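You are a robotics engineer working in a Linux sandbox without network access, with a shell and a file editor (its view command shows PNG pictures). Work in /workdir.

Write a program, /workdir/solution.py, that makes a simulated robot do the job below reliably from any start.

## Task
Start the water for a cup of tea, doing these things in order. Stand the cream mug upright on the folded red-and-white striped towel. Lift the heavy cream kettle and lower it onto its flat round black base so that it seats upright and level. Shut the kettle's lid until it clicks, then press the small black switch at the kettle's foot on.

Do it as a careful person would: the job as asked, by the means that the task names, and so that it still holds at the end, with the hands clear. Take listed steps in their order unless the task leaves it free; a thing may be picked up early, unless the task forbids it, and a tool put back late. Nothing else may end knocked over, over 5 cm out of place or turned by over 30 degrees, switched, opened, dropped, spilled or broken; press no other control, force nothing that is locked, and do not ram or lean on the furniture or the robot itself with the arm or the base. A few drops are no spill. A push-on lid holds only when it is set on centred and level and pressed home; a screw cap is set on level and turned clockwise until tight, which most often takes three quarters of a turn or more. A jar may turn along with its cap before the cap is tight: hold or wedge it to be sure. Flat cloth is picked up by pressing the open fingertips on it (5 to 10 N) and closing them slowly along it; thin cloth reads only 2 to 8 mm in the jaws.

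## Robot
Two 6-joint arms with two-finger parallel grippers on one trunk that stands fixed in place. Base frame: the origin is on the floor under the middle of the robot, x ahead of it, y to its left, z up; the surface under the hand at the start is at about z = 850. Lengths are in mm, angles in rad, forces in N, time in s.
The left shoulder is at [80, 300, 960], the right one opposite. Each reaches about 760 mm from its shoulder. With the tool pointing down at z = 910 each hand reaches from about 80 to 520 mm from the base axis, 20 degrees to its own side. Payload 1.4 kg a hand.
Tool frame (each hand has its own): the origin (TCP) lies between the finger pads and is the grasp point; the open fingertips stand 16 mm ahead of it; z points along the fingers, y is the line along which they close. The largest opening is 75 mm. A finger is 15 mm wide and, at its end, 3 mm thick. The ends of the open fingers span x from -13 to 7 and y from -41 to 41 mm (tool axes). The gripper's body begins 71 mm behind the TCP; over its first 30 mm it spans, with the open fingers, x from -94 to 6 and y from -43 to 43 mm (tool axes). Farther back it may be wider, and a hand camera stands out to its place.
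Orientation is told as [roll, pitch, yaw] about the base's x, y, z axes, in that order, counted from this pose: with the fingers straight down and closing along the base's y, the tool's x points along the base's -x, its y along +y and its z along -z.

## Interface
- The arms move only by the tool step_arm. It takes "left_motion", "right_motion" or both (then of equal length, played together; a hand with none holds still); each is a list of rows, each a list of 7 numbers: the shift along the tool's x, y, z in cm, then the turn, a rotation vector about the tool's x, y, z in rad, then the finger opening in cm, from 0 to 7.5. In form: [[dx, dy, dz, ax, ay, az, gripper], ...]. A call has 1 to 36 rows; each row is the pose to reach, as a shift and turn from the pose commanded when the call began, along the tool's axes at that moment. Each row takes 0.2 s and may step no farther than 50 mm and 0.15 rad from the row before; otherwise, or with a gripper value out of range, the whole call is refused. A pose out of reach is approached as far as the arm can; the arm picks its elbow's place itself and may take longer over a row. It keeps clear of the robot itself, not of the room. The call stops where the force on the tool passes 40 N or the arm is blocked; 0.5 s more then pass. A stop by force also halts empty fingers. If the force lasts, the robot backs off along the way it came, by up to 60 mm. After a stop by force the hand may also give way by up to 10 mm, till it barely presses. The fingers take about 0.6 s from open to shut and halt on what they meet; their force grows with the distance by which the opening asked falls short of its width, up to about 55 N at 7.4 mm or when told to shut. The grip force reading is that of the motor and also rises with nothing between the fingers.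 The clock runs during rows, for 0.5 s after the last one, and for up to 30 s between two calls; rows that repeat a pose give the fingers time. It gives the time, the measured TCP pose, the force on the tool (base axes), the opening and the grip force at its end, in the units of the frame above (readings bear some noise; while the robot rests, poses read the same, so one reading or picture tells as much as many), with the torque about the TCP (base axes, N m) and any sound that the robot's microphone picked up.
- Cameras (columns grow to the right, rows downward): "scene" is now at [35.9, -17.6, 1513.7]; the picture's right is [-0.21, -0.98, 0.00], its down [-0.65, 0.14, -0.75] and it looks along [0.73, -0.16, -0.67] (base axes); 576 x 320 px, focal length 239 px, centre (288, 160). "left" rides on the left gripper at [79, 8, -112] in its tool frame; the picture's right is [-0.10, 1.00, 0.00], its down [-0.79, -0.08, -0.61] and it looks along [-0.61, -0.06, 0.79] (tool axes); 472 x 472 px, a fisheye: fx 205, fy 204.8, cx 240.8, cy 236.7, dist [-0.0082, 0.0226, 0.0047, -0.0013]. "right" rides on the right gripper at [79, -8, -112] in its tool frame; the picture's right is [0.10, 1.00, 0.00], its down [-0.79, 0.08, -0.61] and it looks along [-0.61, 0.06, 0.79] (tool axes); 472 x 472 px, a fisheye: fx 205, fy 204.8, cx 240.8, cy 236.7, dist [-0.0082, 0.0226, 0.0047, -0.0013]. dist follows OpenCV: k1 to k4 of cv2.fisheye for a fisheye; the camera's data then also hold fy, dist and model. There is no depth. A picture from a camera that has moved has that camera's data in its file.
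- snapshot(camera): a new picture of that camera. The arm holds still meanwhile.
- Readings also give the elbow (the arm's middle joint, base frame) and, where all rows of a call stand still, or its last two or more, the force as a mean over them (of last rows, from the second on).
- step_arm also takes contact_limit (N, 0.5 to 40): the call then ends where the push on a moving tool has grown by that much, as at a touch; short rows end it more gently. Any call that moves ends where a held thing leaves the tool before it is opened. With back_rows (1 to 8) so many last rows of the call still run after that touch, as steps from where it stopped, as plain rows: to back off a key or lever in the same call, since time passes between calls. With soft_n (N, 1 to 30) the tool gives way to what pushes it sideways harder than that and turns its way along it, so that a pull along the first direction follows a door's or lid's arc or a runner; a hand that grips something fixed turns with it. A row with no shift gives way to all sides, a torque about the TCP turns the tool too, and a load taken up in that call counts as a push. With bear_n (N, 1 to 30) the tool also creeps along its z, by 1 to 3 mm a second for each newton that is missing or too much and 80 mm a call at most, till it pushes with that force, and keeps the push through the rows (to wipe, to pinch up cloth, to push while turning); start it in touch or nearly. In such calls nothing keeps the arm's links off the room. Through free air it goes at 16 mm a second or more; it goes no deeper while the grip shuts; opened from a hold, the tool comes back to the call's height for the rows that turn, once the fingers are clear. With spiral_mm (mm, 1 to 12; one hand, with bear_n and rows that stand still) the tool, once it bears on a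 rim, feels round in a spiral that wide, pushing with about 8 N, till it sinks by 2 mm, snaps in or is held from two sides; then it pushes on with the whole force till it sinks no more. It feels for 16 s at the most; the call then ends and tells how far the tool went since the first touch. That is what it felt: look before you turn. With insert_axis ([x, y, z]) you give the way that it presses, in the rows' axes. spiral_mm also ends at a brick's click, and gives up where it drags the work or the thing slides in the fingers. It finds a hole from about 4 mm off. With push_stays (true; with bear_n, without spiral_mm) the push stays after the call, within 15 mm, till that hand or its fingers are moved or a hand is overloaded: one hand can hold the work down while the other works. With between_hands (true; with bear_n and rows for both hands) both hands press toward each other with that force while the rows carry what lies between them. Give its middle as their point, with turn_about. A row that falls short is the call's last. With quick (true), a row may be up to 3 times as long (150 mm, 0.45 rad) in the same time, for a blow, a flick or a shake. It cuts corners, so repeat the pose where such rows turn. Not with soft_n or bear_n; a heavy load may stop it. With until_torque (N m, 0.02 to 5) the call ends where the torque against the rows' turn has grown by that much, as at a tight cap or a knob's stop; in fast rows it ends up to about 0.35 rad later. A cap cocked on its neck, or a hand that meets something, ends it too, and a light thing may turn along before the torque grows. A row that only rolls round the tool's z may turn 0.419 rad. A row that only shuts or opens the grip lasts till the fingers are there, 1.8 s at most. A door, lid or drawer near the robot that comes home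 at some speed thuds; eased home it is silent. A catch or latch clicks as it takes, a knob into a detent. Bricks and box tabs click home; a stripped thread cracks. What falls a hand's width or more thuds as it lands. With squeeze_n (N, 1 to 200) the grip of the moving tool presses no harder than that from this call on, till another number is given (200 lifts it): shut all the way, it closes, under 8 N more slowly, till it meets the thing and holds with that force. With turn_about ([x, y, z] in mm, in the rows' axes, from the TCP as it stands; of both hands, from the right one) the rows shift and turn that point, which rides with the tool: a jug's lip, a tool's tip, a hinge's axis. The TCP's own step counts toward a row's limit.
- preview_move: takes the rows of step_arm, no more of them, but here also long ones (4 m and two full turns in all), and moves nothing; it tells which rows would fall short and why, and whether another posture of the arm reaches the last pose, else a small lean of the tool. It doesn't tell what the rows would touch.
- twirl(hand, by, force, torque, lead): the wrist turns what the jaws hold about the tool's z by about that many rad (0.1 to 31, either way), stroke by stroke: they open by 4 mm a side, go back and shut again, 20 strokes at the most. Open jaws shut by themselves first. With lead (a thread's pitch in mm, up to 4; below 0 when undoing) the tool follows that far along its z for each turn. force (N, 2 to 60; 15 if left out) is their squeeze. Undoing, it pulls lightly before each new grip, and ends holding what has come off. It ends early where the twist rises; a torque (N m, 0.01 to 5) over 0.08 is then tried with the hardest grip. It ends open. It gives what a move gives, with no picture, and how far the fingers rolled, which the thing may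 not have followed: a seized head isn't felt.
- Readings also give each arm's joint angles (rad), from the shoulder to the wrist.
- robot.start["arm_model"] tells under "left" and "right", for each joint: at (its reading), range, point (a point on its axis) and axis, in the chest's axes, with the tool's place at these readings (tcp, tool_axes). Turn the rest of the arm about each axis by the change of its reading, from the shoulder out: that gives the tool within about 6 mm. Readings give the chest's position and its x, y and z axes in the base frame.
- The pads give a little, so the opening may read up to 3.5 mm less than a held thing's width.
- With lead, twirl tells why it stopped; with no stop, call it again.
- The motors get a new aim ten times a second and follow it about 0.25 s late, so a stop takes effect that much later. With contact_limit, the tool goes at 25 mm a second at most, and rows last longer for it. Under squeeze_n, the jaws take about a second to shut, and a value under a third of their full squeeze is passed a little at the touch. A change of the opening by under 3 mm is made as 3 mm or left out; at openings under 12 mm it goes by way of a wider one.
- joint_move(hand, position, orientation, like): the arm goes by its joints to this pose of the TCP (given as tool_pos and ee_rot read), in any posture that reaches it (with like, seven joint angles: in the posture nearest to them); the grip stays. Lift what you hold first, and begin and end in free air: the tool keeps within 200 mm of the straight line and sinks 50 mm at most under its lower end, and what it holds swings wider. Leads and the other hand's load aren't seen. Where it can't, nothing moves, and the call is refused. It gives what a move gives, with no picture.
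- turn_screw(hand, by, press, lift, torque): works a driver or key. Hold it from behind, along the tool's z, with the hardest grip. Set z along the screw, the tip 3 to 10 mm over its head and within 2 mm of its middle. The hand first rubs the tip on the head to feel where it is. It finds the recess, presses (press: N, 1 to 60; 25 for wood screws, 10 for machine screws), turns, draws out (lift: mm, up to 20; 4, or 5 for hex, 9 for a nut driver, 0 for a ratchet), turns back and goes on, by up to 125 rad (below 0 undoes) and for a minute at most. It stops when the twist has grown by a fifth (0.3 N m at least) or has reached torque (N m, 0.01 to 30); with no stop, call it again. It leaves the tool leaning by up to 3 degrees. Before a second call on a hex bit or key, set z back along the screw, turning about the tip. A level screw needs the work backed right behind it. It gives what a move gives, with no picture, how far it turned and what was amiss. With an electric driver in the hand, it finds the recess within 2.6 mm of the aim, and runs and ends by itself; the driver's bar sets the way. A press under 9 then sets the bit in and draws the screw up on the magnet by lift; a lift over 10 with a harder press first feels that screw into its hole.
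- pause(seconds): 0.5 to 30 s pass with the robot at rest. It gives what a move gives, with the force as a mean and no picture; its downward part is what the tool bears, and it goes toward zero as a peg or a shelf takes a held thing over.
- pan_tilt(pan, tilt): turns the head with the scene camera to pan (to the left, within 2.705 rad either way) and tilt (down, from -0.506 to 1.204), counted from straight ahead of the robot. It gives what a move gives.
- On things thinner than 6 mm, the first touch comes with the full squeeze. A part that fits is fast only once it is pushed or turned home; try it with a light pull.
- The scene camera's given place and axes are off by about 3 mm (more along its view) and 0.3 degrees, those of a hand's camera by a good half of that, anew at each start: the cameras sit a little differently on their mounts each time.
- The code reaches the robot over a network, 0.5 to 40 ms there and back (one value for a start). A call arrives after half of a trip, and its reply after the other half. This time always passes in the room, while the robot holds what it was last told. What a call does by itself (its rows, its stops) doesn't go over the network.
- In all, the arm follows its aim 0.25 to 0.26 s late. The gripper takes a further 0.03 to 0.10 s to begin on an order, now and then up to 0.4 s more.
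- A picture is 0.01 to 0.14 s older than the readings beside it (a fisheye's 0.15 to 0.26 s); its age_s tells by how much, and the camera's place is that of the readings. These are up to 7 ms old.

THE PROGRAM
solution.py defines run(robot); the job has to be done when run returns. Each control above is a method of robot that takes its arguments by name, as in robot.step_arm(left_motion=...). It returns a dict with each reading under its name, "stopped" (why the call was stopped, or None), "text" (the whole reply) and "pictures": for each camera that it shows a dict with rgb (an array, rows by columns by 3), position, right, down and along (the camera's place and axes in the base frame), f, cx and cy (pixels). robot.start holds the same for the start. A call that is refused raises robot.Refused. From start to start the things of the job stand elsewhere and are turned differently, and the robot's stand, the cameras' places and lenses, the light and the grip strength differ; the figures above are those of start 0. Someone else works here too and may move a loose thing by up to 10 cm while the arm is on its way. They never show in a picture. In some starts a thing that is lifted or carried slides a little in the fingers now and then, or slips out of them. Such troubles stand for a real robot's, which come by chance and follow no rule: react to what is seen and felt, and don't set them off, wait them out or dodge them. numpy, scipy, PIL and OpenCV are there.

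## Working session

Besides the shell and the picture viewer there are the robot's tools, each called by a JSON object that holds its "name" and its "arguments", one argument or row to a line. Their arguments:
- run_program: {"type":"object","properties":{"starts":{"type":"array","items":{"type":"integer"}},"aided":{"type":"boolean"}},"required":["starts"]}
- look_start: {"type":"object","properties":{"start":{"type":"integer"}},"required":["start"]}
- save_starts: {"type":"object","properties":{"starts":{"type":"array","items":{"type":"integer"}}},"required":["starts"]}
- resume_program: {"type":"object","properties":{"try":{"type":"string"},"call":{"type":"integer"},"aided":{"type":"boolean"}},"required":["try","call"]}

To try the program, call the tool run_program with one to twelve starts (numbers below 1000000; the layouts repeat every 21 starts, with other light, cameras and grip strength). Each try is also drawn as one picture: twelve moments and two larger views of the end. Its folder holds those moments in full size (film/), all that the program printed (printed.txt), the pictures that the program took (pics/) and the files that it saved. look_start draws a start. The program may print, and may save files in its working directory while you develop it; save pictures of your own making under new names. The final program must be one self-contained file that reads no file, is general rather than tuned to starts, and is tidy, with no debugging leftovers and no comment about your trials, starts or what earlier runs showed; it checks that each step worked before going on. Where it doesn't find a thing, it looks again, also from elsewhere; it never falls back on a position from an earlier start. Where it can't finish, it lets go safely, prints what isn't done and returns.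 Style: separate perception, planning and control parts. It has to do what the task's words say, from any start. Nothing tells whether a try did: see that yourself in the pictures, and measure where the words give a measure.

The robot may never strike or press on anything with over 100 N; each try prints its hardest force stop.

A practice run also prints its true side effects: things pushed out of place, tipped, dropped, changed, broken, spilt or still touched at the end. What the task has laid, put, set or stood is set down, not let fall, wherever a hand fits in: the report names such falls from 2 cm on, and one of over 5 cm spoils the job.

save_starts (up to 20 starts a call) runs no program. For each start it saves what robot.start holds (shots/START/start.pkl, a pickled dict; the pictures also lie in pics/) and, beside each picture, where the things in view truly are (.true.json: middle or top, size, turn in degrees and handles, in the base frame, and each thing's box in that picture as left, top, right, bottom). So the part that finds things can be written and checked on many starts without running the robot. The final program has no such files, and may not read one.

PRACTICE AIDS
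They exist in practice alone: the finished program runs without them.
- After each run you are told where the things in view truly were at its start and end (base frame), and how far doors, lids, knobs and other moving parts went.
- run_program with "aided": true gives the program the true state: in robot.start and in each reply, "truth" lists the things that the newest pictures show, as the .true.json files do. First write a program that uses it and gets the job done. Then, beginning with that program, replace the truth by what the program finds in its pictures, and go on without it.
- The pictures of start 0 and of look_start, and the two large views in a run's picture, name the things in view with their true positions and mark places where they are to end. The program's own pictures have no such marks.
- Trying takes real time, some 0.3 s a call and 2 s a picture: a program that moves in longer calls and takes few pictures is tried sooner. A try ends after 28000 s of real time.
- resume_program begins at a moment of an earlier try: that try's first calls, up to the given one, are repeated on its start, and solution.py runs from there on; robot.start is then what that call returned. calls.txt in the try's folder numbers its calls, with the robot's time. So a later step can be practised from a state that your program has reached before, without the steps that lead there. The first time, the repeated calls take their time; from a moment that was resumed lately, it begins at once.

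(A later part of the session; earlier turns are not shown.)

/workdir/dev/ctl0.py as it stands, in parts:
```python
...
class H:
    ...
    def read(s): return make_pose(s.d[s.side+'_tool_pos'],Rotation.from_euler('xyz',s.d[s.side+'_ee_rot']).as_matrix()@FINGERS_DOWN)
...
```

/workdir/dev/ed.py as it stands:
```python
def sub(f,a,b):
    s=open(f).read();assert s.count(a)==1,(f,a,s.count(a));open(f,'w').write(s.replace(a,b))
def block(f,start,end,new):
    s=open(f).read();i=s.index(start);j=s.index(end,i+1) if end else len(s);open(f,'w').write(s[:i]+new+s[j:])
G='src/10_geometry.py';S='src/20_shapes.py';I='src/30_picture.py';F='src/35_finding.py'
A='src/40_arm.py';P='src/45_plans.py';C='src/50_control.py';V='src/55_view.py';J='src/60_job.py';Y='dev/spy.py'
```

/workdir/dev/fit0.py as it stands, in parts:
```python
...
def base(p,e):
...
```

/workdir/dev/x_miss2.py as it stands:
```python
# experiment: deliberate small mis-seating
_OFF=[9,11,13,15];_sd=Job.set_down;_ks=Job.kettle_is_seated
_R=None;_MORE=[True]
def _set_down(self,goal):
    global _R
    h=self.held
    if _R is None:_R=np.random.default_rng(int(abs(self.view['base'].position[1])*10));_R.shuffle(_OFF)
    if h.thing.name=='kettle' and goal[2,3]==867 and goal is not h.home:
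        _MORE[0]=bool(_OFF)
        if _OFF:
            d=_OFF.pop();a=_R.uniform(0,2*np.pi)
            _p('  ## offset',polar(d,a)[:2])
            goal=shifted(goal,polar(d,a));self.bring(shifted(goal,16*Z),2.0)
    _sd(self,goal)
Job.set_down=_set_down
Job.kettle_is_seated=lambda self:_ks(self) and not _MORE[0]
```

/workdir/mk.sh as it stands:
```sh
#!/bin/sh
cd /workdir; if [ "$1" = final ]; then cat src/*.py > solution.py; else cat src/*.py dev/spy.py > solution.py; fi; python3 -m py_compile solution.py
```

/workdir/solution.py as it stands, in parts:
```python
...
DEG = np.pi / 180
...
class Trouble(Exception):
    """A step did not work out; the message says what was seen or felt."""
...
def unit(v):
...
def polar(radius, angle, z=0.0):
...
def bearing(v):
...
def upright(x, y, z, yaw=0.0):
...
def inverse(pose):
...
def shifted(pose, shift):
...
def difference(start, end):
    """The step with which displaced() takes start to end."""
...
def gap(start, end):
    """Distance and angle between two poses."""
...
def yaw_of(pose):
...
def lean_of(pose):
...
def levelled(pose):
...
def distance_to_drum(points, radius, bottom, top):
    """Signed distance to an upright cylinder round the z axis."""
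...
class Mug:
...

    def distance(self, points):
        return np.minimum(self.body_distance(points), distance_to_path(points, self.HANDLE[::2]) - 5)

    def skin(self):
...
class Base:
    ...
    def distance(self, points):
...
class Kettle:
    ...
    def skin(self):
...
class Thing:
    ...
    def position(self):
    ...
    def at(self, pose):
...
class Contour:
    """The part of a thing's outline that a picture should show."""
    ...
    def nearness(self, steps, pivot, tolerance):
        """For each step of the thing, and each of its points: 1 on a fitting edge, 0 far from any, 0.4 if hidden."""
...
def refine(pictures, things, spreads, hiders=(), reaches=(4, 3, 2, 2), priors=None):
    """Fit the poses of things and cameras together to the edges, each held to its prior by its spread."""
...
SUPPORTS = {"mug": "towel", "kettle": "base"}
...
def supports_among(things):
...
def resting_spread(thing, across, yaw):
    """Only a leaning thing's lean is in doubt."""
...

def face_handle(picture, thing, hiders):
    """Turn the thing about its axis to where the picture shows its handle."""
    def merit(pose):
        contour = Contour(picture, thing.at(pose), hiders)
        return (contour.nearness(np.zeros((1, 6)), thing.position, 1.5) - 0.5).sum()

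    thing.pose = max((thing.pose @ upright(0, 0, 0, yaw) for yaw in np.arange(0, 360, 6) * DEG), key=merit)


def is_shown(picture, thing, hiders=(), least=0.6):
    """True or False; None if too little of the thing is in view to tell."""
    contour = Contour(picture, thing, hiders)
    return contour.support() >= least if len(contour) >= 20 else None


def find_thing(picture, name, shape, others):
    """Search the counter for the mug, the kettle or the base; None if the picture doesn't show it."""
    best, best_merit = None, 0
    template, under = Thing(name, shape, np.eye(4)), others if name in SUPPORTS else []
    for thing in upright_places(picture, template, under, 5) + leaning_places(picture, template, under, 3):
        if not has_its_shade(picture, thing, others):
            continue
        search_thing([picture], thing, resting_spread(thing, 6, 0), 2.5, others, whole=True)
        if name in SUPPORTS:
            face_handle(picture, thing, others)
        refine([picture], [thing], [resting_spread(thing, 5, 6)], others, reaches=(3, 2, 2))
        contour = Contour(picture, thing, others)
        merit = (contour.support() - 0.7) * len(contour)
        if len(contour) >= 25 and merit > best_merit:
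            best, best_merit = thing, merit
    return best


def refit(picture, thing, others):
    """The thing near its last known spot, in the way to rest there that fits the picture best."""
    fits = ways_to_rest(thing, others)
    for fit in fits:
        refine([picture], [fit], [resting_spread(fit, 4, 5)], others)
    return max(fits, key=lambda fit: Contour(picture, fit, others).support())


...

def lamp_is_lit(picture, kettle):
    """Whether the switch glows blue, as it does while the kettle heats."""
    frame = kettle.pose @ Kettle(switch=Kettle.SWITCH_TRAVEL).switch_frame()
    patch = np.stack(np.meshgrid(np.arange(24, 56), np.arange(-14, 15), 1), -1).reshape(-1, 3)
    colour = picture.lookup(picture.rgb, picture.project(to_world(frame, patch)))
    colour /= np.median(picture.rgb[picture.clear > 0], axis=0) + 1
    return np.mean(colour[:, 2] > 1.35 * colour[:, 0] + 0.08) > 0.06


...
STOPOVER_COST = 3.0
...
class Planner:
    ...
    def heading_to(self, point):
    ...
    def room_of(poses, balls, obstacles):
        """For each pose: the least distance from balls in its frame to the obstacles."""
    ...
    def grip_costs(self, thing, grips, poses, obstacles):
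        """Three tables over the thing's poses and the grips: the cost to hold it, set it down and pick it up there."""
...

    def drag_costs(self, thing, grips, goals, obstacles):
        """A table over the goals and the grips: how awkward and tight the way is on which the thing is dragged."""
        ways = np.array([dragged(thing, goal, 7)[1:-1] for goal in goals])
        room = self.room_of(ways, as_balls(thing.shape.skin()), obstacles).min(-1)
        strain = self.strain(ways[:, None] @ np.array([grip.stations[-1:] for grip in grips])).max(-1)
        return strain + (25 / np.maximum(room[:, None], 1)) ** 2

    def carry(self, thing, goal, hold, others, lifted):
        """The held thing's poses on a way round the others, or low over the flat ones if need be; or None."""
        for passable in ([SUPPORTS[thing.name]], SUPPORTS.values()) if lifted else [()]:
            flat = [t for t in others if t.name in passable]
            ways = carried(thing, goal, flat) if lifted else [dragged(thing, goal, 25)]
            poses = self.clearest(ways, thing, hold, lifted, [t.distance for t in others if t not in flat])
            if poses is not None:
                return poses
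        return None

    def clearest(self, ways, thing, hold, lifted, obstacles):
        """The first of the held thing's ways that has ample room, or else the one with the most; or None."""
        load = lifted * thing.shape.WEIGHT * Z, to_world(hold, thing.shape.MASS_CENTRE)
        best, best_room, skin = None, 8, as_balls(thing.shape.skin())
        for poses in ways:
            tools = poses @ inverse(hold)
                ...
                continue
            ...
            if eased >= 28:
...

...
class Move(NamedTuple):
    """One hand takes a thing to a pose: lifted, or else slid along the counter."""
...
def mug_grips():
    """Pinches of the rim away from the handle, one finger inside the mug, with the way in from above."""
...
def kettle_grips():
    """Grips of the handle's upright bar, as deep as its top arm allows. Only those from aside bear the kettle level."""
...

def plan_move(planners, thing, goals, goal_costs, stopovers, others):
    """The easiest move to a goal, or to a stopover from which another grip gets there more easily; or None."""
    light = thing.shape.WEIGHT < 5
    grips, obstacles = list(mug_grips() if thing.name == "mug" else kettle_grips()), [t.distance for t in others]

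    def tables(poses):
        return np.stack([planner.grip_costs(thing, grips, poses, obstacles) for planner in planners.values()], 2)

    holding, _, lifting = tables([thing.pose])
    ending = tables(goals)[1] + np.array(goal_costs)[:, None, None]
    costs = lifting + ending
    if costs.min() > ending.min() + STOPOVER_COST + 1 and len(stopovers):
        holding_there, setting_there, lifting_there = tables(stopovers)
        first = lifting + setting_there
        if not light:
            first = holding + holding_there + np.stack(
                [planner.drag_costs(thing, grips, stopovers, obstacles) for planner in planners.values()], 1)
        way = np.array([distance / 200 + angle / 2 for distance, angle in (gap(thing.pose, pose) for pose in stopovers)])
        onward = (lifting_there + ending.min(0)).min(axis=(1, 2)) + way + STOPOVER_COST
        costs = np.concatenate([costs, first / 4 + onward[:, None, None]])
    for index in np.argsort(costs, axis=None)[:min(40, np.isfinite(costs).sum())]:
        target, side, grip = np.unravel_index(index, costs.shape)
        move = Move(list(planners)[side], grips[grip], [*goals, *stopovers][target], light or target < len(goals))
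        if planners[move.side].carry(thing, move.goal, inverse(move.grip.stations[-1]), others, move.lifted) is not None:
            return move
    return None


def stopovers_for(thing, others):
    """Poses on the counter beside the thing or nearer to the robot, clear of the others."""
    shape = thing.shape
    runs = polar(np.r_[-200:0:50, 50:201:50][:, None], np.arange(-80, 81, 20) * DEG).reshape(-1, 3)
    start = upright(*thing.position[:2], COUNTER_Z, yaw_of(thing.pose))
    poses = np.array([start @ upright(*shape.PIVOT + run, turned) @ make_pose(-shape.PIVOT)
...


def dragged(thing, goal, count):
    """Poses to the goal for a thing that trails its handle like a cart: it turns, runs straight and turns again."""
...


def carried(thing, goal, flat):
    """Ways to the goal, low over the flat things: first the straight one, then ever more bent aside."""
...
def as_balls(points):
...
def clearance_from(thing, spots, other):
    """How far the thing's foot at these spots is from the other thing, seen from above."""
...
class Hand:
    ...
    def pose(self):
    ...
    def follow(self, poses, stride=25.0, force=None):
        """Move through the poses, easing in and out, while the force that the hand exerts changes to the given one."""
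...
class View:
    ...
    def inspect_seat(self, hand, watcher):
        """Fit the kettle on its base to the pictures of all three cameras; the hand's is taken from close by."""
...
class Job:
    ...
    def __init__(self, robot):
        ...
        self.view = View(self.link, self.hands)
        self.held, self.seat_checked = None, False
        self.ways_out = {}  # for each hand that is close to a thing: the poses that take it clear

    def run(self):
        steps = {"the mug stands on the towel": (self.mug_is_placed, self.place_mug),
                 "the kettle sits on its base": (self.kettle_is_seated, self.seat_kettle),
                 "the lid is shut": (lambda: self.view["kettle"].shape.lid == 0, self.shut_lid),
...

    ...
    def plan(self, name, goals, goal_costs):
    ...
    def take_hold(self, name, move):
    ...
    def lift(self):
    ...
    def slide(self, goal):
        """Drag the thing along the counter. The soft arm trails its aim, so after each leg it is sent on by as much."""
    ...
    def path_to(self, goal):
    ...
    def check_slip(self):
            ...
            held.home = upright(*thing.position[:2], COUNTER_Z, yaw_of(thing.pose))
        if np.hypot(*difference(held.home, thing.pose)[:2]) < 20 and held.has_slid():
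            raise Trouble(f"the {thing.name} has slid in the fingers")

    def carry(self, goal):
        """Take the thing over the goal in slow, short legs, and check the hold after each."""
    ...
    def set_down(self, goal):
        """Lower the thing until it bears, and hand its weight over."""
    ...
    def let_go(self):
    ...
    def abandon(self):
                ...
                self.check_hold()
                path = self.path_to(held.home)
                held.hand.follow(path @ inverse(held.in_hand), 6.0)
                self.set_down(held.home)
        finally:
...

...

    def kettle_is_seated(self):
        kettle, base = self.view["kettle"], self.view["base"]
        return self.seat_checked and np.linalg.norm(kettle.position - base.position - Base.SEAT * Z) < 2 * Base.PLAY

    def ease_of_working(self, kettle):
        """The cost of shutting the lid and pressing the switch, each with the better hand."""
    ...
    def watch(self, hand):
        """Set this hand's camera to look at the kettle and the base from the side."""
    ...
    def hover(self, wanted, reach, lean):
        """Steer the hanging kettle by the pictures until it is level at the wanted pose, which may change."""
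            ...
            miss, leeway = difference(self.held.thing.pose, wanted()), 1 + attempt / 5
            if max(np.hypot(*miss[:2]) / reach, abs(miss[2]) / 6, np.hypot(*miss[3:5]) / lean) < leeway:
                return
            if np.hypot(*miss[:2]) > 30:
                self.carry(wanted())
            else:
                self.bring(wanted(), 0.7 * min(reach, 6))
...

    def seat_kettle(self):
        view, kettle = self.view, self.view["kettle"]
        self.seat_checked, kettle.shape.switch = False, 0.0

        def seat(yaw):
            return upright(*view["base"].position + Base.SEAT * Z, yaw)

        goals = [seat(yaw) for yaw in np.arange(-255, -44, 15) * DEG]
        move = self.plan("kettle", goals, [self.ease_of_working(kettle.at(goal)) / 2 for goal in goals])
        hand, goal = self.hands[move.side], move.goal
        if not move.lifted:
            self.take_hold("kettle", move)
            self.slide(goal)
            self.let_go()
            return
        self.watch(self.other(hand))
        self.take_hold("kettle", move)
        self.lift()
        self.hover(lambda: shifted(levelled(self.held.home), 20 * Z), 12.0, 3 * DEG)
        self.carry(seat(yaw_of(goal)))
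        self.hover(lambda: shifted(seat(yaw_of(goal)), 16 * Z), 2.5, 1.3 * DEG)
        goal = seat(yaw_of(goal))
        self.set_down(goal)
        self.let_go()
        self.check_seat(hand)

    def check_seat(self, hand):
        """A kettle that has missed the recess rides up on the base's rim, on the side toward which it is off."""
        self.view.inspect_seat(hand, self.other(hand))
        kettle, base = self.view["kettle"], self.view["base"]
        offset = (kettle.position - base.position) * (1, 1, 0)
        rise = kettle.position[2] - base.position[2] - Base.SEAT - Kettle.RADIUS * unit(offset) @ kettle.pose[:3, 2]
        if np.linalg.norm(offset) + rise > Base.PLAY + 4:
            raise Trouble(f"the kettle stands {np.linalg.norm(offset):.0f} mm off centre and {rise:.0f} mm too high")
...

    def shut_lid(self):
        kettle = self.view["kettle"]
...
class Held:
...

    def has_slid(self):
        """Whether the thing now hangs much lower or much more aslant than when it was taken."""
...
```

```bash
cd /workdir && for s in 4 27; do python3 dev/tr.py 039_start$s 1 14 | cut -c1-200 | grep -v "rest>\|withdraw"; done; python3 dev/tr.py 039_start27 15 60 | cut -c1-200 | grep -v "rest>\|withdraw\|align\|travel\|take_hold>settle"
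```

```text
6 survey towel(522,440,850 y15 t0.0) base(668,-86,850 y0 t0.0) kettle(648,207,850 y-83 t0.0) mug(455,143,850 y82 t0.0) b62/62 k151/158 m66/67
 plan mug left lift tilt 35 phi 75 goal [522 440 867] 112 burden [0.43, 0.5]
7 20s l18 approach>travel p=[371 140 1049] off=[2.6 -1 -0.6][-0.1 -0.2 0.3] w=36.1
8 align left True err [-2.4 4.2 -0.4][-2 -1.1 2.7] mug(454,142,850 y81 t0.0) b55/55 k84/95 m62/68
9 23s l11 approach>settle p=[427 117 980] off=[1.8 -0.5 0.1][-0 -0 -0.1] w=36.1 m(490,90,850 y75 t0)
10 align left False err [-2.4 4.2 -0.4][-2 -1.1 2.7] mug(454,142,850 y81 t0.0) b34/52 k70/79 m3/65
## Trouble before the mug stands on the towel: the left hand's camera doesn't show the mug where it was.
13 survey towel(522,440,850 y15 t0.0) base(668,-86,850 y0 t0.0) kettle(648,207,850 y-83 t0.0) mug(495,91,850 y77 t0.0) b62/62 k149/154 m66/67
 plan mug left lift tilt 35 phi 75 goal [522 440 867] 107 burden [0.5, 0.5]
14 35s l20 approach>travel p=[411 95 1050] off=[1.9 -1.4 0][-0.1 -0.1 -0] w=36.1
6 survey towel(478,156,850 y15 t0.0) base(641,-413,850 y0 t0.0) kettle(639,-66,850 y-90 t0.0) mug(453,-123,850 y-82 t0.0) b62/62 k147/157 m64/67
 plan mug left lift tilt 45 phi -150 goal [478 156 867] -52 burden [0.59, 0.41]
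7 23s l29 approach>travel p=[382 -87 1054] off=[2.7 -2.2 3][-0.5 -0.4 -0.1] w=36.0
8 align left True err [3.6 15.7 -12.9][2.5 2.9 0.1] mug(454,-123,850 y-83 t0.0) b53/53 k146/162 m52/55
9 26s l10 approach>settle p=[419 -134 983] off=[1.3 -0 1.9][-0 -0.2 0.2] w=36.0 m(427,-177,850 y-81 t0)
10 align left False err [3.6 15.7 -12.9][2.5 2.9 0.1] mug(454,-123,850 y-83 t0.0) b25/38 k125/157 m1/54
## Trouble before the mug stands on the towel: the left hand's camera doesn't show the mug where it was.
13 survey towel(478,156,850 y15 t0.0) base(641,-413,850 y0 t0.0) kettle(639,-66,850 y-90 t0.0) mug(433,-177,850 y-82 t0.0) b62/62 k156/161 m62/65
 plan mug left lift tilt 45 phi -135 goal [478 156 867] -67 burden [0.62, 0.41]
14 43s l31 approach>travel p=[397 -106 1056] off=[3 -2.5 5.3][-0.9 -0.7 0.3] w=36.0
16 46s l11 approach>settle p=[444 -142 982] off=[-0.7 -0.5 1.3][-0.1 -0.4 -0.1] w=36.0
21 52s l6 take_hold>set_opening p=[459 -152 931] off=[-0.3 0.5 -0.3][0.1 -0.4 0.1] w=8.6 m(427,-178,850 y-80 t0)
22 inhand mug(436,-180,847 y-82 t3.6) slid [-7.8 -1.2 1.8][0.1 -3.6 0] m31/45
23 54s l4 place_mug>lift p=[458 -154 934] off=[-1.2 -1.6 2.9][-0.5 -0.3 -0.3] F=2.4 w=8.6 m(428,-179,850 y-80 t1)
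24 56s l7 place_mug>lift p=[459 -149 943] off=[-0.2 -2 -4.7][0 0.2 -0.1] F=3.0 w=8.6 m(426,-177,857 y-80 t3)
25 56s l2 bring>settle p=[457 -145 945] off=[-1.2 1.5 -2.7][0.2 0.1 -0.1] F=2.9 w=8.6 m(426,-174,859 y-80 t3)
26 inhand mug(436,-178,861 y-82 t1.4) slid [-0.7 -0.1 0.1][-1.1 -0.6 -0] m30/44
27 60s l12 place_mug>carry p=[467 -94 963] off=[2.5 -6.3 11.1][-2.1 -1.1 -0.4] F=2.9 w=3.2 m(447,-134,848 y-61 t2)
28 inhand mug(456,-131,853 y-80 t1.9) slid [-7.7 -8 25.8][-1.3 -4.5 -0] m39/47
## Trouble before the mug stands on the towel: the mug has slid in the fingers.
29 inhand mug(456,-130,853 y-80 t2.0) slid [-7.7 -8.1 25.8][-1.2 -4.6 -0.1] m39/47
30 62s l6 stand_back>abandon p=[474 -96 1009] off=[5.3 -5.1 31.7][-3.7 -3.5 0.2] F=2.9 w=0.0 stopped in row 6 (left hand): the held thing left the tool; m(434,-143,850 y-45 t0)
 lag 10.0 2 [0.3 -0.2 -1 -0 -1 0.4] q [-45 26 81 15 2 13] F [0.3, 0.5, -0.5] [0.06, -0.01, 0.02]
31 63s l2 abandon>let_go p=[474 -98 1010] off=[0.3 -1.2 1.3][-0.3 -0.3 -0] w=0.0
32 65s l6 let_go>set_opening p=[475 -98 1011] off=[0.6 -1.2 1.6][-0.4 -0.4 -0] w=36.0
## Trouble before the mug stands on the towel: the left arm was stopped: stopped in row 6 (left hand): the held thing left the tool; the commanded pose is now the measured one.
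37 survey towel(478,156,850 y15 t0.0) base(641,-414,850 y0 t0.0) kettle(639,-66,850 y-90 t0.0) mug(442,-142,850 y-67 t0.0) b62/62 k156/161 m52/64
 plan mug left lift tilt 45 phi -165 goal [478 156 867] -37 burden [0.6, 0.41]
40 87s l11 approach>settle p=[408 -155 983] off=[1.6 -1.7 2.5][-0.5 -0.3 -0.1] w=36.0
45 94s l6 take_hold>set_opening p=[416 -167 928] off=[-1.3 1 -2.3][0.1 0.1 -0.3] w=9.0 m(432,-144,850 y-44 t1)
46 inhand mug(442,-143,851 y-66 t1.5) slid [-0.2 3.6 -0.6][-1.4 0.4 0.1] m40/40
47 95s l4 place_mug>lift p=[417 -169 931] off=[0.7 -0.9 2.4][-0.5 -0.3 -0.2] F=2.4 w=9.0 m(432,-146,850 y-44 t1)
48 97s l8 place_mug>lift p=[418 -169 948] off=[-0.8 -1.2 0.6][0 -0.2 -0.1] F=3.0 w=9.0 m(431,-148,867 y-45 t1)
49 98s l2 bring>settle p=[418 -167 944] off=[-0.9 0.9 -3][0.1 0.5 0.2] F=2.9 w=9.0 m(431,-145,862 y-45 t1)
50 inhand mug(440,-143,866 y-66 t0.9) slid [0.8 0.6 0.1][-0.2 1.1 0.2] m40/40
51 101s l10 place_mug>carry p=[428 -120 942] off=[0.7 -0.3 -4.5][0 0.2 0.1] F=2.9 w=9.0 m(437,-98,860 y-40 t2)
52 inhand mug(447,-94,864 y-61 t1.2) slid [-0.4 -0.2 0.7][0.4 0.2 0.3] m36/40
53 104s l10 place_mug>carry p=[436 -72 946] off=[1.4 -0.2 -1.9][0.1 0.2 0.1] F=2.9 w=9.0 m(444,-49,866 y-35 t1)
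54 inhand mug(454,-43,868 y-57 t0.2) slid [-0.1 0 0.4][0.3 0.2 0.4] m32/40
55 106s l10 place_mug>carry p=[444 -23 958] off=[1.1 0.1 -1.7][-0.2 -0.1 0.3] F=2.9 w=9.0 m(452,-1,880 y-30 t1)
56 inhand mug(462,6,879 y-52 t0.5) slid [-0.6 -0.3 1.3][0.3 0.4 0.5] m33/40
57 109s l10 place_mug>carry p=[452 25 959] off=[0.6 -0.5 -2][0 0.2 -0.4] F=2.9 w=9.0 m(457,48,881 y-25 t1)
58 inhand mug(467,55,878 y-47 t3.0) slid [-3.8 -3.1 2.8][2.4 -1.7 0.4] m31/40
59 112s l10 place_mug>carry p=[456 74 961] off=[-0.1 -0.8 -1.2][-0.1 0.2 -0.3] F=2.9 w=9.0 m(461,95,883 y-20 t2)
60 inhand mug(472,105,883 y-42 t2.0) slid [-1.5 -1.1 1.6][1 -0.3 0.4] m30/40
```

```bash
cd /workdir && cat > /tmp/e4.py <<'EOF'
exec(open('dev/ed.py').read())
block(F,'def face_handle','def is_shown','''def face_handle(picture, thing, hiders):
    """Turn the thing about its axis to where the picture shows its handle; in doubt, as little as may be."""
    def merit(yaw):
        contour = Contour(picture, thing.at(thing.pose @ upright(0, 0, 0, yaw)), hiders)
        return (contour.nearness(np.zeros((1, 6)), thing.position, 1.5) - 0.5).sum() - 0.3 * abs(yaw)

    if thing.name in SUPPORTS:
        thing.pose = thing.pose @ upright(0, 0, 0, max(np.arange(-180, 180, 6) * DEG, key=merit))


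''')
sub(F,'''        if name in SUPPORTS:
            face_handle(picture, thing, others)
''','''        face_handle(picture, thing, others)
''')
sub(F,'''        refine([picture], [fit], [resting_spread(fit, 4, 5)], others)
''','''        refine([picture], [fit], [resting_spread(fit, 4, 5)], others, reaches=(4, 3))
        face_handle(picture, fit, others)
        refine([picture], [fit], [resting_spread(fit, 4, 5)], others, reaches=(3, 2, 2))
''')
sub(S,'''    def distance(self, points):
        return distance_to_drum(points, self.RADIUS - 1, 1, self.HEIGHT - 1)
''','''    def distance(self, points):
        return distance_to_drum(points, self.RADIUS - 1, 1, self.HEIGHT - 1)
''')
sub(F,'def lamp_is_lit','''def is_in_recess(kettle, base):
    """A kettle that has missed the recess rides up on the base's rim, on the side toward which it is off."""
    offset = (kettle.position - base.position) * (1, 1, 0)
    rise = kettle.position[2] - base.position[2] - Base.SEAT - Kettle.RADIUS * unit(offset) @ kettle.pose[:3, 2]
    return np.linalg.norm(offset) + rise < Base.PLAY + 3


def lamp_is_lit''')
block(J,'    def check_seat','    def shut_lid','''    def check_seat(self, hand):
        self.view.inspect_seat(hand, self.other(hand))
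        self.seated = is_in_recess(self.view["kettle"], self.view["base"])
        if not self.seated:
            raise Trouble("the pictures show the kettle on the base's rim")

''')
sub(J,'return self.seat_checked and np.linalg.norm(kettle.position - base.position - Base.SEAT * Z) < 2 * Base.PLAY','return np.linalg.norm(kettle.position - base.position - Base.SEAT * Z) < 2 * Base.PLAY')
sub(J,'def kettle_is_seated','def kettle_is_centred')
sub(J,'(self.kettle_is_seated, self.seat_kettle)','(lambda: self.seated and self.kettle_is_centred(), self.seat_kettle)')
sub(J,'self.held, self.seat_checked = None, False','self.held = None\n        self.seated = None  # whether a close look showed the kettle in the base\'s recess; None until there was one')
block(J,'    def seat_kettle','    def check_seat','''    def seat_kettle(self):
        view, kettle = self.view, self.view["kettle"]
        if self.seated is None and self.kettle_is_centred():
            for hand in self.hands.values():
                self.watch(hand)
            self.check_seat(self.hands["right"])
            return

        def seat(yaw):
            return upright(*view["base"].position + Base.SEAT * Z, yaw)

        self.seated, kettle.shape.switch = None, 0.0
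        goals = [seat(yaw) for yaw in np.arange(-255, -44, 15) * DEG]
        move = self.plan("kettle", goals, [self.ease_of_working(kettle.at(goal)) / 2 for goal in goals])
        hand, yaw = self.hands[move.side], yaw_of(move.goal)
        if not move.lifted:
            self.take_hold("kettle", move)
            self.slide(move.goal)
            self.let_go()
            return
        self.watch(self.other(hand))
        self.take_hold("kettle", move)
        self.lift()
        self.hover(lambda: shifted(levelled(self.held.home), 20 * Z), 12.0, 3 * DEG)
        self.carry(shifted(seat(yaw), -polar(8.0, self.planners[hand.side].heading_to(view["base"].position))))
        self.hover(lambda: shifted(seat(yaw), 16 * Z), 2.5, 1.3 * DEG)
        self.set_down(seat(yaw))
        self.let_go()
        self.check_seat(hand)

''')
sub(J,'''            if max(np.hypot(*miss[:2]) / reach, abs(miss[2]) / 6, np.hypot(*miss[3:5]) / lean) < leeway:
                return
''','''            if max(np.hypot(*miss[:2]) / reach, abs(miss[2]) / 6, np.hypot(*miss[3:5]) / lean) < leeway:
                return
            if is_in_recess(self.held.thing, self.view["base"]):
                return
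''')
sub(J,'''        if np.hypot(*difference(held.home, thing.pose)[:2]) < 20 and held.has_slid():''','''        if held.is_over_home() and held.has_slid():''')
sub(J,'''                path = self.path_to(held.home)
                held.hand.follow(path @ inverse(held.in_hand), 6.0)
''','''                if not held.is_over_home():
                    held.hand.follow(self.path_to(held.home) @ inverse(held.in_hand), 6.0)
''')
sub(J,'''    def has_slid(self):''','''    def is_over_home(self):
        return np.hypot(*difference(self.home, self.thing.pose)[:2]) < 20

    def has_slid(self):''')
# slides off a support
sub(P,'''        for passable in ([SUPPORTS[thing.name]], SUPPORTS.values()) if lifted else [()]:
            flat = [t for t in others if t.name in passable]
            ways = carried(thing, goal, flat) if lifted else [dragged(thing, goal, 25)]
            poses = self.clearest(ways, thing, hold, lifted, [t.distance for t in others if t not in flat])
''','''        if not lifted:
            return self.clearest([dragged(thing, goal, 25)], thing, hold, 0.0, obstacles_to_dragging(thing, others))
        for passable in ([SUPPORTS[thing.name]], SUPPORTS.values()):
            flat, obstacles = [t for t in others if t.name in passable], [t.distance for t in others if t.name not in passable]
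            poses = self.clearest(carried(thing, goal, flat), thing, hold, thing.shape.WEIGHT, obstacles)
''')
sub(P,'def clearest(self, ways, thing, hold, lifted, obstacles)','def clearest(self, ways, thing, hold, weight, obstacles)')
sub(P,'load = lifted * thing.shape.WEIGHT * Z, to_world','load = weight * Z, to_world')
block(P,'def plan_move','def stopovers_for','''def plan_move(planners, thing, goals, goal_costs, stopovers, others):
    """The easiest move to a goal, or to a stopover from which another grip gets there more easily; or None."""
    light = thing.shape.WEIGHT < 5
    grips, obstacles = list(mug_grips() if thing.name == "mug" else kettle_grips()), [t.distance for t in others]

    def tables(poses):
        return np.stack([planner.grip_costs(thing, grips, poses, obstacles) for planner in planners.values()], 2)

    def cheapest(costs, targets, lifted):
        order = np.argsort(costs, axis=None)[:min(25, np.isfinite(costs).sum())]
        return [(costs[target, side, grip], Move(list(planners)[side], grips[grip], targets[target], lifted))
                for target, side, grip in zip(*np.unravel_index(order, costs.shape))]

    holding, _, lifting = tables([thing.pose])
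    ending = tables(goals)[1] + np.array(goal_costs)[:, None, None]
    choices = cheapest(lifting + ending, goals, True)
    can_slide = not any(clearance_from(thing, thing.position, t) < -thing.shape.RADIUS for t in supports_among(others))
    if (lifting + ending).min() > ending.min() + STOPOVER_COST + 1 and len(stopovers) and (light or can_slide):
        holding_there, setting_there, lifting_there = tables(stopovers)
        first = lifting + setting_there
        if not light:
            first = holding + holding_there + np.stack(
                [planner.drag_costs(thing, grips, stopovers, others) for planner in planners.values()], 1)
        way = np.array([distance / 200 + angle / 2 for distance, angle in (gap(thing.pose, pose) for pose in stopovers)])
        onward = (lifting_there + ending.min(0)).min(axis=(1, 2)) + way + STOPOVER_COST
        choices += cheapest(first / 4 + onward[:, None, None], stopovers, light)
    for _, move in sorted(choices, key=lambda choice: choice[0]):
        if planners[move.side].carry(thing, move.goal, inverse(move.grip.stations[-1]), others, move.lifted) is not None:
            return move
    return None


''')
sub(P,'def drag_costs(self, thing, grips, goals, obstacles)','def drag_costs(self, thing, grips, goals, others)')
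sub(P,'room = self.room_of(ways, as_balls(thing.shape.skin()), obstacles).min(-1)','room = self.room_of(ways, as_balls(thing.shape.skin()), obstacles_to_dragging(thing, others)).min(-1)')
sub(P,'def dragged(','''def obstacles_to_dragging(thing, others):
    """A towel or a base on which the thing leans counts as lying just beside it."""
    obstacles = []
    for other in others:
        leaned_on = other.name in SUPPORTS.values() and lean_of(thing.pose) > 3 * DEG
        overlap = leaned_on * max(20 - clearance_from(thing, thing.position, other), 0)
        obstacles.append(other.at(shifted(other.pose, polar(overlap, bearing(other.position - thing.position)))).distance)
    return obstacles


def dragged(''')
sub('dev/x_miss2.py','goal[2,3]==867','abs(goal[2,3]-867)<.01')
sub('dev/x_miss2.py',';_ks=Job.kettle_is_seated','')
sub('dev/x_miss2.py','Job.kettle_is_seated=lambda self:_ks(self) and not _MORE[0]','''_cs=Job.check_seat
def _check(self,h):
    _cs(self,h)
    if _MORE[0]:self.seated=False
Job.check_seat=_check''')
EOF
python3 /tmp/e4.py && cat dev/allplans.sh && ./mk.sh && python3 -m pyflakes solution.py 2>/dev/null | head; sh dev/allplans.sh 2>&1 | tail -24 | cut -c1-220
```

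```text
cd /workdir;(python3 dev/t_plan.py 0 1 2 3 4 5 6 7 8 9 10 > /tmp/a.txt & python3 dev/t_plan.py 11 12 13 14 15 16 17 18 19 20 > /tmp/b.txt; wait); cat /tmp/a.txt /tmp/b.txt | sed -E 's/ M[lr] .*//; s/\|L ([0-9.]*) [^|]*\|S ([0-9.]*).*/L\1 S\2/' | tr -d '\n' | sed -E 's/#([0-9]+)    K/\n\1 K/g; s/    K/ | K/g'; echo

0 Kr lift phi-88 y-85 h7 t70 el88 wy1 e0.70 b0.891 > y-105 h-13 t70 el73 wy7 e0.68 b0.945 L2.8 S0.9
1 Kr slide [-21. -55.] via-143 phi-0 y-163 h17 t70 el47 wy-29 > y-123 h57 t70 el76 wy28  | Kl lift phi-78 y-123 h-21 t70 el96 wy6 e0.67 b0.846 > y-150 h-48 t70 el53 wy-12 e0.85 b1.053 L4.7 S1.9
2 Kr slide [-69. -72.] via-134 phi-70 y-94 h16 t70 el61 wy3 > y-94 h16 t70 el94 wy10  | Kr lift phi-78 y-94 h8 t70 el96 wy0 e0.73 b0.860 > y-105 h-3 t70 el104 wy17 e0.56 b0.773 L2.0 S0.8
3 Kr slide [-104. -181.] via-136 phi-30 y-176 h-26 t70 el53 wy-60 > y-96 h54 t70 el88 wy59  | Kr lift phi-88 y-96 h-4 t70 el116 wy-6 e0.73 b0.732 > y-105 h-13 t70 el89 wy4 e0.67 b0.873 L2.3 S0.8
4 Kl slide [-105.  -86.] via-143 phi-100 y-83 h-3 t70 el83 wy20 > y-63 h17 t70 el72 wy52  | Kr lift phi-88 y-63 h29 t70 el90 wy-1 e0.72 b0.887 > y-75 h17 t70 el78 wy10 e0.65 b0.921 L2.4 S0.9
5 Kr slide [ -56. -139.] via-112 phi-70 y-72 h38 t70 el47 wy8 > y-72 h38 t70 el96 wy19  | Kr lift phi-88 y-72 h20 t70 el101 wy-3 e0.72 b0.822 > y-90 h2 t70 el80 wy-3 e0.74 b0.930 L2.4 S0.7
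6 Kr lift phi-78 y-89 h13 t70 el99 wy3 e0.70 b0.837 > y-120 h-18 t70 el105 wy6 e0.66 b0.784 L1.8 S0.7
7 Kr slide [-62. -63.] via-141 phi-70 y-101 h9 t70 el78 wy-0 > y-81 h29 t70 el82 wy29  | Kr lift phi-88 y-81 h11 t70 el91 wy9 e0.63 b0.862 > y-105 h-13 t70 el90 wy12 e0.61 b0.855 L1.9 S1.0
8 Kr slide [-71. -71.] via-135 phi-88 y-75 h17 t70 el60 wy1 > y-75 h17 t70 el95 wy7  | Kr lift phi-88 y-75 h17 t70 el95 wy7 e0.64 b0.845 > y-105 h-13 t70 el112 wy-1 e0.69 b0.741 L1.9 S0.8
9 Kl slide [-74. -42.] via-154 phi-100 y-94 h-14 t70 el76 wy16 > y-74 h6 t70 el62 wy43  | Kr lift phi-78 y-74 h28 t70 el90 wy4 e0.70 b0.885 > y-90 h12 t70 el86 wy9 e0.67 b0.891 L2.2 S0.7
10 Kr slide [-108.  -78.] via-161 phi-15 y-161 h4 t70 el67 wy-28 > y-101 h64 t70 el79 wy54  | Kr slide [-23. -32.] via-141 phi-60 y-101 h19 t70 el101 wy4 > y-81 h39 t70 el91 wy32  | Kr lift phi-78 y-81 h21 t76 el102 wy11
11 Kl slide [-112.  -76.] via-148 phi-100 y-88 h-8 t70 el73 wy19 > y-68 h12 t70 el63 wy50  | Kr lift phi-88 y-68 h24 t70 el96 wy-3 e0.72 b0.855 > y-90 h2 t70 el81 wy-2 e0.73 b0.926 L2.4 S0.7
12 Kr slide [-43. -83.] via-126 phi-70 y-106 h4 t70 el92 wy-6 > y-86 h24 t70 el90 wy27  | Kr lift phi-88 y-86 h6 t70 el98 wy6 e0.64 b0.828 > y-105 h-13 t70 el89 wy14 e0.60 b0.858 L2.0 S1.0
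13 Kr slide [-105. -122.] via-152 phi-0 y168 h-12 t70 el69 wy-59 > y-112 h68 t70 el123 wy59  | Kr slide [15. 46.] via-72 phi-78 y-112 h-10 t70 el137 wy-36 > y-72 h30 t70 el115 wy13  | Kr lift phi-88 y-72 h20 t70 el118 wy
14 Kr slide [-53. -81.] via-157 phi-15 y-177 h-12 t70 el82 wy-49 > y-97 h68 t70 el72 wy61  | Kr lift phi-78 y-97 h5 t70 el106 wy-7 e0.77 b0.807 > y-105 h-3 t70 el80 wy5 e0.71 b0.925 L2.6 S0.7
15 Kr lift phi-78 y-93 h9 t70 el96 wy7 e0.66 b0.849 > y-120 h-18 t70 el91 wy6 e0.67 b0.868 L2.0 S0.7
16 Kr lift phi-78 y-93 h9 t70 el94 wy-9 e0.80 b0.878 > y-105 h-3 t70 el100 wy3 e0.69 b0.822 L1.8 S0.7
17 Kr slide [-90. -78.] via-153 phi-45 y-133 h2 t70 el75 wy-33 > y-73 h62 t70 el72 wy46  | Kr lift phi-88 y-73 h19 t70 el93 wy-2 e0.72 b0.867 > y-90 h2 t70 el74 wy5 e0.70 b0.948 L2.7 S0.8
18 Kl slide [-103.  -93.] via-142 phi-100 y-102 h-22 t70 el73 wy8 > y-82 h-2 t70 el52 wy41  | Kr lift phi-78 y-82 h20 t70 el106 wy1 e0.71 b0.796 > y-105 h-3 t70 el119 wy4 e0.67 b0.693 L1.8 S0.8
19 Kr slide [-75. -66.] via-139 phi-78 y-79 h23 t70 el65 wy13 > y-79 h23 t70 el97 wy20  | Kr lift phi-88 y-79 h13 t70 el101 wy8 e0.62 b0.807 > y-105 h-13 t70 el84 wy-1 e0.72 b0.905 L2.4 S0.8
20 Kr slide [-84. -54.] via-147 phi-88 y-87 h5 t70 el54 wy7 > y-87 h5 t70 el89 wy13  | Kr lift phi-88 y-87 h5 t70 el89 wy13 e0.61 b0.866 > y-120 h-28 t70 el99 wy4 e0.66 b0.815 L2.1 S0.8
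```

```bash
cd /workdir && ./mk.sh && cat dev/x_miss2.py >> solution.py
```

```text
(no output)
```

{"name": "run_program", "arguments": {
  "starts": [10,22,36,37],
  "aided": true
}}

```text
start 10: the program ran to its end; ended at 565 s after 341 calls; force stops 2, the hardest at 40 N; side effects: none; picture: runs/040_start10/film.png
truly, at the start (base frame, mm): mug middle [577.0, -208.0, 897.0], turned -82.0 degrees; folded tea towel middle [569.0, 328.0, 858.0], turned 73.0 degrees; kettle middle [714.0, 43.0, 948.0], turned -161.0 degrees; kettle base top [785.0, -155.0, 867.0], turned 6.0 degrees; kettle lid middle [694.0, 35.0, 1106.0], turned to 81.9 degrees (shut 0.0, open 82.0); kettle switch middle [660.0, 126.0, 872.0], turned to -0.0 degrees (shut 0.0, open 14.0); tasting bowl middle [515.0, 552.0, 878.0], turned 6.0 degrees; tasting counter fifth bay top drawer middle [617.0, 189.0, 706.0], slid to -0.0 (shut 0.0, open 336.0); wooden spoon middle [623.0, -543.0, 858.0], turned -84.0 degrees; tasting bowl middle [501.0, 691.0, 878.0], turned 6.0 degrees; kettle base middle [785.0, -155.0, 861.0], turned -84.0 degrees; rice cooker heat dial middle [824.0, 301.0, 902.0], turned to 210.0 degrees (shut 210.0, open 0.0)
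truly, at the end (base frame, mm): mug middle [582.0, 304.0, 914.0], turned -35.0 degrees; folded tea towel middle [569.0, 328.0, 858.0], turned 73.0 degrees; kettle middle [778.0, -190.0, 964.0], turned -91.0 degrees; kettle base top [783.0, -156.0, 867.0], turned 5.0 degrees; kettle lid middle [778.0, -211.0, 1122.0], turned to 81.7 degrees (shut 0.0, open 82.0); kettle switch middle [681.0, -212.0, 888.0], turned to 0.0 degrees (shut 0.0, open 14.0); tasting bowl middle [515.0, 552.0, 878.0], turned 6.0 degrees; tasting bowl middle [501.0, 691.0, 878.0], turned 6.0 degrees; wooden spoon middle [623.0, -543.0, 858.0], turned -84.0 degrees; tasting bowl middle [487.0, 830.0, 878.0], turned 6.0 degrees
truly, parts that move: kettle lid turns from 0 (shut) to 82 (open) degrees: 81.9 at the start, 81.7 to 82 on the way, 81.7 at the end; kettle switch turns from 0 (shut) to 14 (open) degrees: -0 at the start, -0 to -0 on the way, 0 at the end; tasting counter fifth bay top drawer slides from 0 (shut) to 336 (open) mm: -0 at the start, -0 to -0 on the way, -0 at the end; rice cooker heat dial turns from 210 (shut) to 0 (open) degrees: 210 at the start, 210 to 210 on the way, 210 at the end; blender speed dial turns from 0 (shut) to 120 (open) degrees: 0 at the start, 0 to 0 on the way, 0 at the end
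Trouble before the mug stands on the towel: the left arm was stopped: stopped in row 6 (left hand): the held thing left the tool; the commanded pose is now the measured one.
Trouble before the kettle sits on its base: the pictures show the kettle on the base's rim.
Trouble before the kettle sits on its base: the right arm was stopped: stopped in row 5 (right hand): the force on the tool passed its limit at 40 N (the readings are from after the stop); the commanded pose is now the measured one.
Trouble before the kettle sits on its base: the right arm was stopped: stopped in row 5 (right hand): the force on the tool passed its limit at 40 N (the readings are from after the stop); the commanded pose is now the measured one.
Trouble before the kettle sits on its base: the right arm was stopped: stopped in row 5 (right hand): the arm was blocked; the commanded pose is now the measured one.
Not done: the kettle sits on its base; the lid is shut; the switch is on.
cpu 50s

start 22: the program ran to its end; ended at 600 s after 362 calls; force stops 1, the hardest at 40 N; side effects: none; picture: runs/040_start22/film.png
truly, at the start (base frame, mm): mug middle [511.0, -68.0, 897.0], turned -176.0 degrees; folded tea towel middle [528.0, 422.0, 858.0], turned -87.0 degrees; kettle middle [648.0, 189.0, 948.0], turned -163.0 degrees; kettle base top [712.0, -53.0, 867.0], turned 3.0 degrees; kettle lid middle [627.0, 182.0, 1106.0], turned to 81.9 degrees (shut 0.0, open 82.0); kettle switch middle [596.0, 274.0, 872.0], turned to -0.0 degrees (shut 0.0, open 14.0); tasting counter fifth bay top drawer middle [562.0, 238.0, 706.0], slid to -0.0 (shut 0.0, open 336.0); wooden spoon middle [536.0, -494.0, 858.0], turned -87.0 degrees; tasting bowl middle [471.0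, 665.0, 878.0], turned 3.0 degrees; rice cooker heat dial middle [773.0, 340.0, 902.0], turned to 210.0 degrees (shut 210.0, open 0.0); kettle base middle [712.0, -53.0, 861.0], turned -87.0 degrees; tasting counter fifth bay middle drawer middle [555.0, 237.0, 501.0], slid to 0.0 (shut 0.0, open 336.0); tasting counter sixth door middle [460.0, -362.0, 461.0], turned to 0.0 degrees (shut 0.0, open 92.0)
truly, at the end (base frame, mm): mug middle [510.0, 413.0, 914.0], turned -128.0 degrees; folded tea towel middle [528.0, 422.0, 858.0], turned -87.0 degrees; kettle middle [715.0, -82.0, 964.0], turned -75.0 degrees; kettle lid middle [721.0, -102.0, 1122.0], turned to 81.8 degrees (shut 0.0, open 82.0); kettle switch middle [627.0, -129.0, 888.0], turned to 0.0 degrees (shut 0.0, open 14.0); tasting bowl middle [471.0, 665.0, 878.0], turned 3.0 degrees; wooden spoon middle [536.0, -494.0, 858.0], turned -87.0 degrees; tasting bowl middle [463.0, 805.0, 878.0], turned 3.0 degrees
truly, parts that move: kettle lid turns from 0 (shut) to 82 (open) degrees: 81.9 at the start, 81.8 to 82 on the way, 81.8 at the end; kettle switch turns from 0 (shut) to 14 (open) degrees: -0 at the start, -0 to -0 on the way, 0 at the end; tasting counter fifth bay top drawer slides from 0 (shut) to 336 (open) mm: -0 at the start, -0 to -0 on the way, -0 at the end; rice cooker heat dial turns from 210 (shut) to 0 (open) degrees: 210 at the start, 210 to 210 on the way, 210 at the end; tasting counter fifth bay middle drawer slides from 0 (shut) to 336 (open) mm: 0 at the start, 0 to 0 on the way, 0 at the end; tasting counter sixth door turns from 0 (shut) to 92 (open) degrees: 0 at the start, 0 to 0 on the way, 0 at the end; blender speed dial turns from 0 (shut) to 120 (open) degrees: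 0 at the start, 0 to 0 on the way, 0 at the end; food steamer heat dial turns from 210 (shut) to 0 (open) degrees: 210 at the start, 210 to 210 on the way, 210 at the end
Trouble before the kettle sits on its base: the right arm was stopped: stopped in row 6 (right hand): the force on the tool passed its limit at 40 N (the readings are from after the stop); the commanded pose is now the measured one.
Not done: the kettle sits on its base; the lid is shut; the switch is on.
cpu 50s

start 36: the program ran to its end; ended at 487 s after 314 calls; force stops 0; side effects: none; picture: runs/040_start36/film.png
truly, at the start (base frame, mm): mug middle [459.0, -213.0, 897.0], turned -74.0 degrees; folded tea towel middle [513.0, 164.0, 858.0], turned -18.0 degrees; kettle middle [656.0, -176.0, 948.0], turned -93.0 degrees; kettle base top [674.0, -431.0, 867.0], turned 0.0 degrees; kettle lid middle [656.0, -198.0, 1106.0], turned to 81.9 degrees (shut 0.0, open 82.0); kettle switch middle [559.0, -195.0, 872.0], turned to -0.0 degrees (shut 0.0, open 14.0); tasting bowl middle [524.0, 363.0, 878.0], turned -3.0 degrees; tasting bowl middle [531.0, 503.0, 878.0], turned -3.0 degrees; tasting counter fifth bay top drawer middle [581.0, 178.0, 706.0], slid to -0.0 (shut 0.0, open 336.0); wooden spoon middle [477.0, -547.0, 858.0], turned -93.0 degrees; tasting bowl middle [539.0, 642.0, 878.0], turned -3.0 degrees; kettle base middle [674.0, -431.0, 861.0], turned -90.0 degrees; rice cooker heat dial middle [802.0, 257.0, 902.0], turned to 210.0 degrees (shut 210.0, open 0.0); tasting counter fifth bay middle drawer middle [574.0, 178.0, 501.0], slid to 0.0 (shut 0.0, open 336.0)
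truly, at the end (base frame, mm): mug middle [516.0, 142.0, 914.0], turned -45.0 degrees; folded tea towel middle [513.0, 164.0, 858.0], turned -18.0 degrees; kettle middle [660.0, -458.0, 964.0], turned -120.0 degrees; kettle lid middle [674.0, -434.0, 1065.0], turned to -0.0 degrees (shut 0.0, open 82.0); kettle switch middle [565.0, -431.0, 879.0], turned to 14.0 degrees (shut 0.0, open 14.0); wooden spoon middle [477.0, -547.0, 858.0], turned -93.0 degrees; tasting bowl middle [531.0, 503.0, 878.0], turned -3.0 degrees; tasting bowl middle [524.0, 363.0, 878.0], turned -3.0 degrees; tasting bowl middle [539.0, 642.0, 878.0], turned -3.0 degrees; tasting bowl middle [546.0, 782.0, 878.0], turned -3.0 degrees
truly, parts that move: kettle lid turns from 0 (shut) to 82 (open) degrees: 81.9 at the start, -0 to 82 on the way, -0 at the end; kettle switch turns from 0 (shut) to 14 (open) degrees: -0 at the start, -0 to 14 on the way, 14 at the end; tasting counter fifth bay top drawer slides from 0 (shut) to 336 (open) mm: -0 at the start, -0 to -0 on the way, -0 at the end; rice cooker heat dial turns from 210 (shut) to 0 (open) degrees: 210 at the start, 210 to 210 on the way, 210 at the end; tasting counter fifth bay middle drawer slides from 0 (shut) to 336 (open) mm: 0 at the start, 0 to 0 on the way, 0 at the end; blender speed dial turns from 0 (shut) to 120 (open) degrees: 0 at the start, 0 to 0 on the way, 0 at the end
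Trouble before the kettle sits on its base: the pictures show the kettle on the base's rim.
Trouble before the kettle sits on its base: the pictures show the kettle on the base's rim.
Done: the mug stands on the towel; the kettle sits on its base; the lid is shut; the switch is on.
cpu 42s

start 37: the program ran to its end; ended at 496 s after 318 calls; force stops 0; side effects: none; picture: runs/040_start37/film.png
truly, at the start (base frame, mm): mug middle [458.0, -87.0, 897.0], turned 17.0 degrees; folded tea towel middle [548.0, 242.0, 858.0], turned 110.0 degrees; kettle middle [635.0, -38.0, 948.0], turned -93.0 degrees; kettle base top [664.0, -238.0, 867.0], turned -3.0 degrees; kettle lid middle [634.0, -60.0, 1106.0], turned to 81.9 degrees (shut 0.0, open 82.0); kettle switch middle [537.0, -57.0, 872.0], turned to -0.0 degrees (shut 0.0, open 14.0); wooden spoon middle [455.0, -430.0, 858.0], turned -93.0 degrees; tasting bowl middle [502.0, 501.0, 878.0], turned -3.0 degrees; tasting counter fifth bay top drawer middle [558.0, 295.0, 706.0], slid to -0.0 (shut 0.0, open 336.0); kettle base middle [664.0, -238.0, 861.0], turned -93.0 degrees; tasting bowl middle [509.0, 641.0, 878.0], turned -3.0 degrees; rice cooker heat dial middle [778.0, 375.0, 902.0], turned to 210.0 degrees (shut 210.0, open 0.0); tasting counter fifth bay middle drawer middle [551.0, 295.0, 501.0], slid to 0.0 (shut 0.0, open 336.0); tasting counter sixth door middle [392.0, -291.0, 461.0], turned to 0.0 degrees (shut 0.0, open 92.0)
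truly, at the end (base frame, mm): mug middle [563.0, 255.0, 914.0], turned 45.0 degrees; folded tea towel middle [548.0, 242.0, 858.0], turned 110.0 degrees; kettle middle [666.0, -274.0, 964.0], turned -90.0 degrees; kettle base top [665.0, -239.0, 867.0], turned -2.0 degrees; kettle lid middle [667.0, -246.0, 1065.0], turned to -0.0 degrees (shut 0.0, open 82.0); kettle switch middle [571.0, -298.0, 879.0], turned to 14.0 degrees (shut 0.0, open 14.0); wooden spoon middle [455.0, -430.0, 858.0], turned -93.0 degrees; tasting bowl middle [502.0, 501.0, 878.0], turned -3.0 degrees; tasting bowl middle [509.0, 641.0, 878.0], turned -3.0 degrees; tasting bowl middle [516.0, 780.0, 878.0], turned -3.0 degrees
truly, parts that move: kettle lid turns from 0 (shut) to 82 (open) degrees: 81.9 at the start, -0 to 82 on the way, -0 at the end; kettle switch turns from 0 (shut) to 14 (open) degrees: -0 at the start, -0 to 14 on the way, 14 at the end; tasting counter fifth bay top drawer slides from 0 (shut) to 336 (open) mm: -0 at the start, -0 to -0 on the way, -0 at the end; rice cooker heat dial turns from 210 (shut) to 0 (open) degrees: 210 at the start, 210 to 210 on the way, 210 at the end; tasting counter fifth bay middle drawer slides from 0 (shut) to 336 (open) mm: 0 at the start, 0 to 0 on the way, 0 at the end; tasting counter sixth door turns from 0 (shut) to 92 (open) degrees: 0 at the start, 0 to 0 on the way, 0 at the end; blender speed dial turns from 0 (shut) to 120 (open) degrees: 0 at the start, 0 to 0 on the way, 0 at the end
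Trouble before the kettle sits on its base: the pictures show the kettle on the base's rim.
Done: the mug stands on the towel; the kettle sits on its base; the lid is shut; the switch is on.
cpu 42s
```

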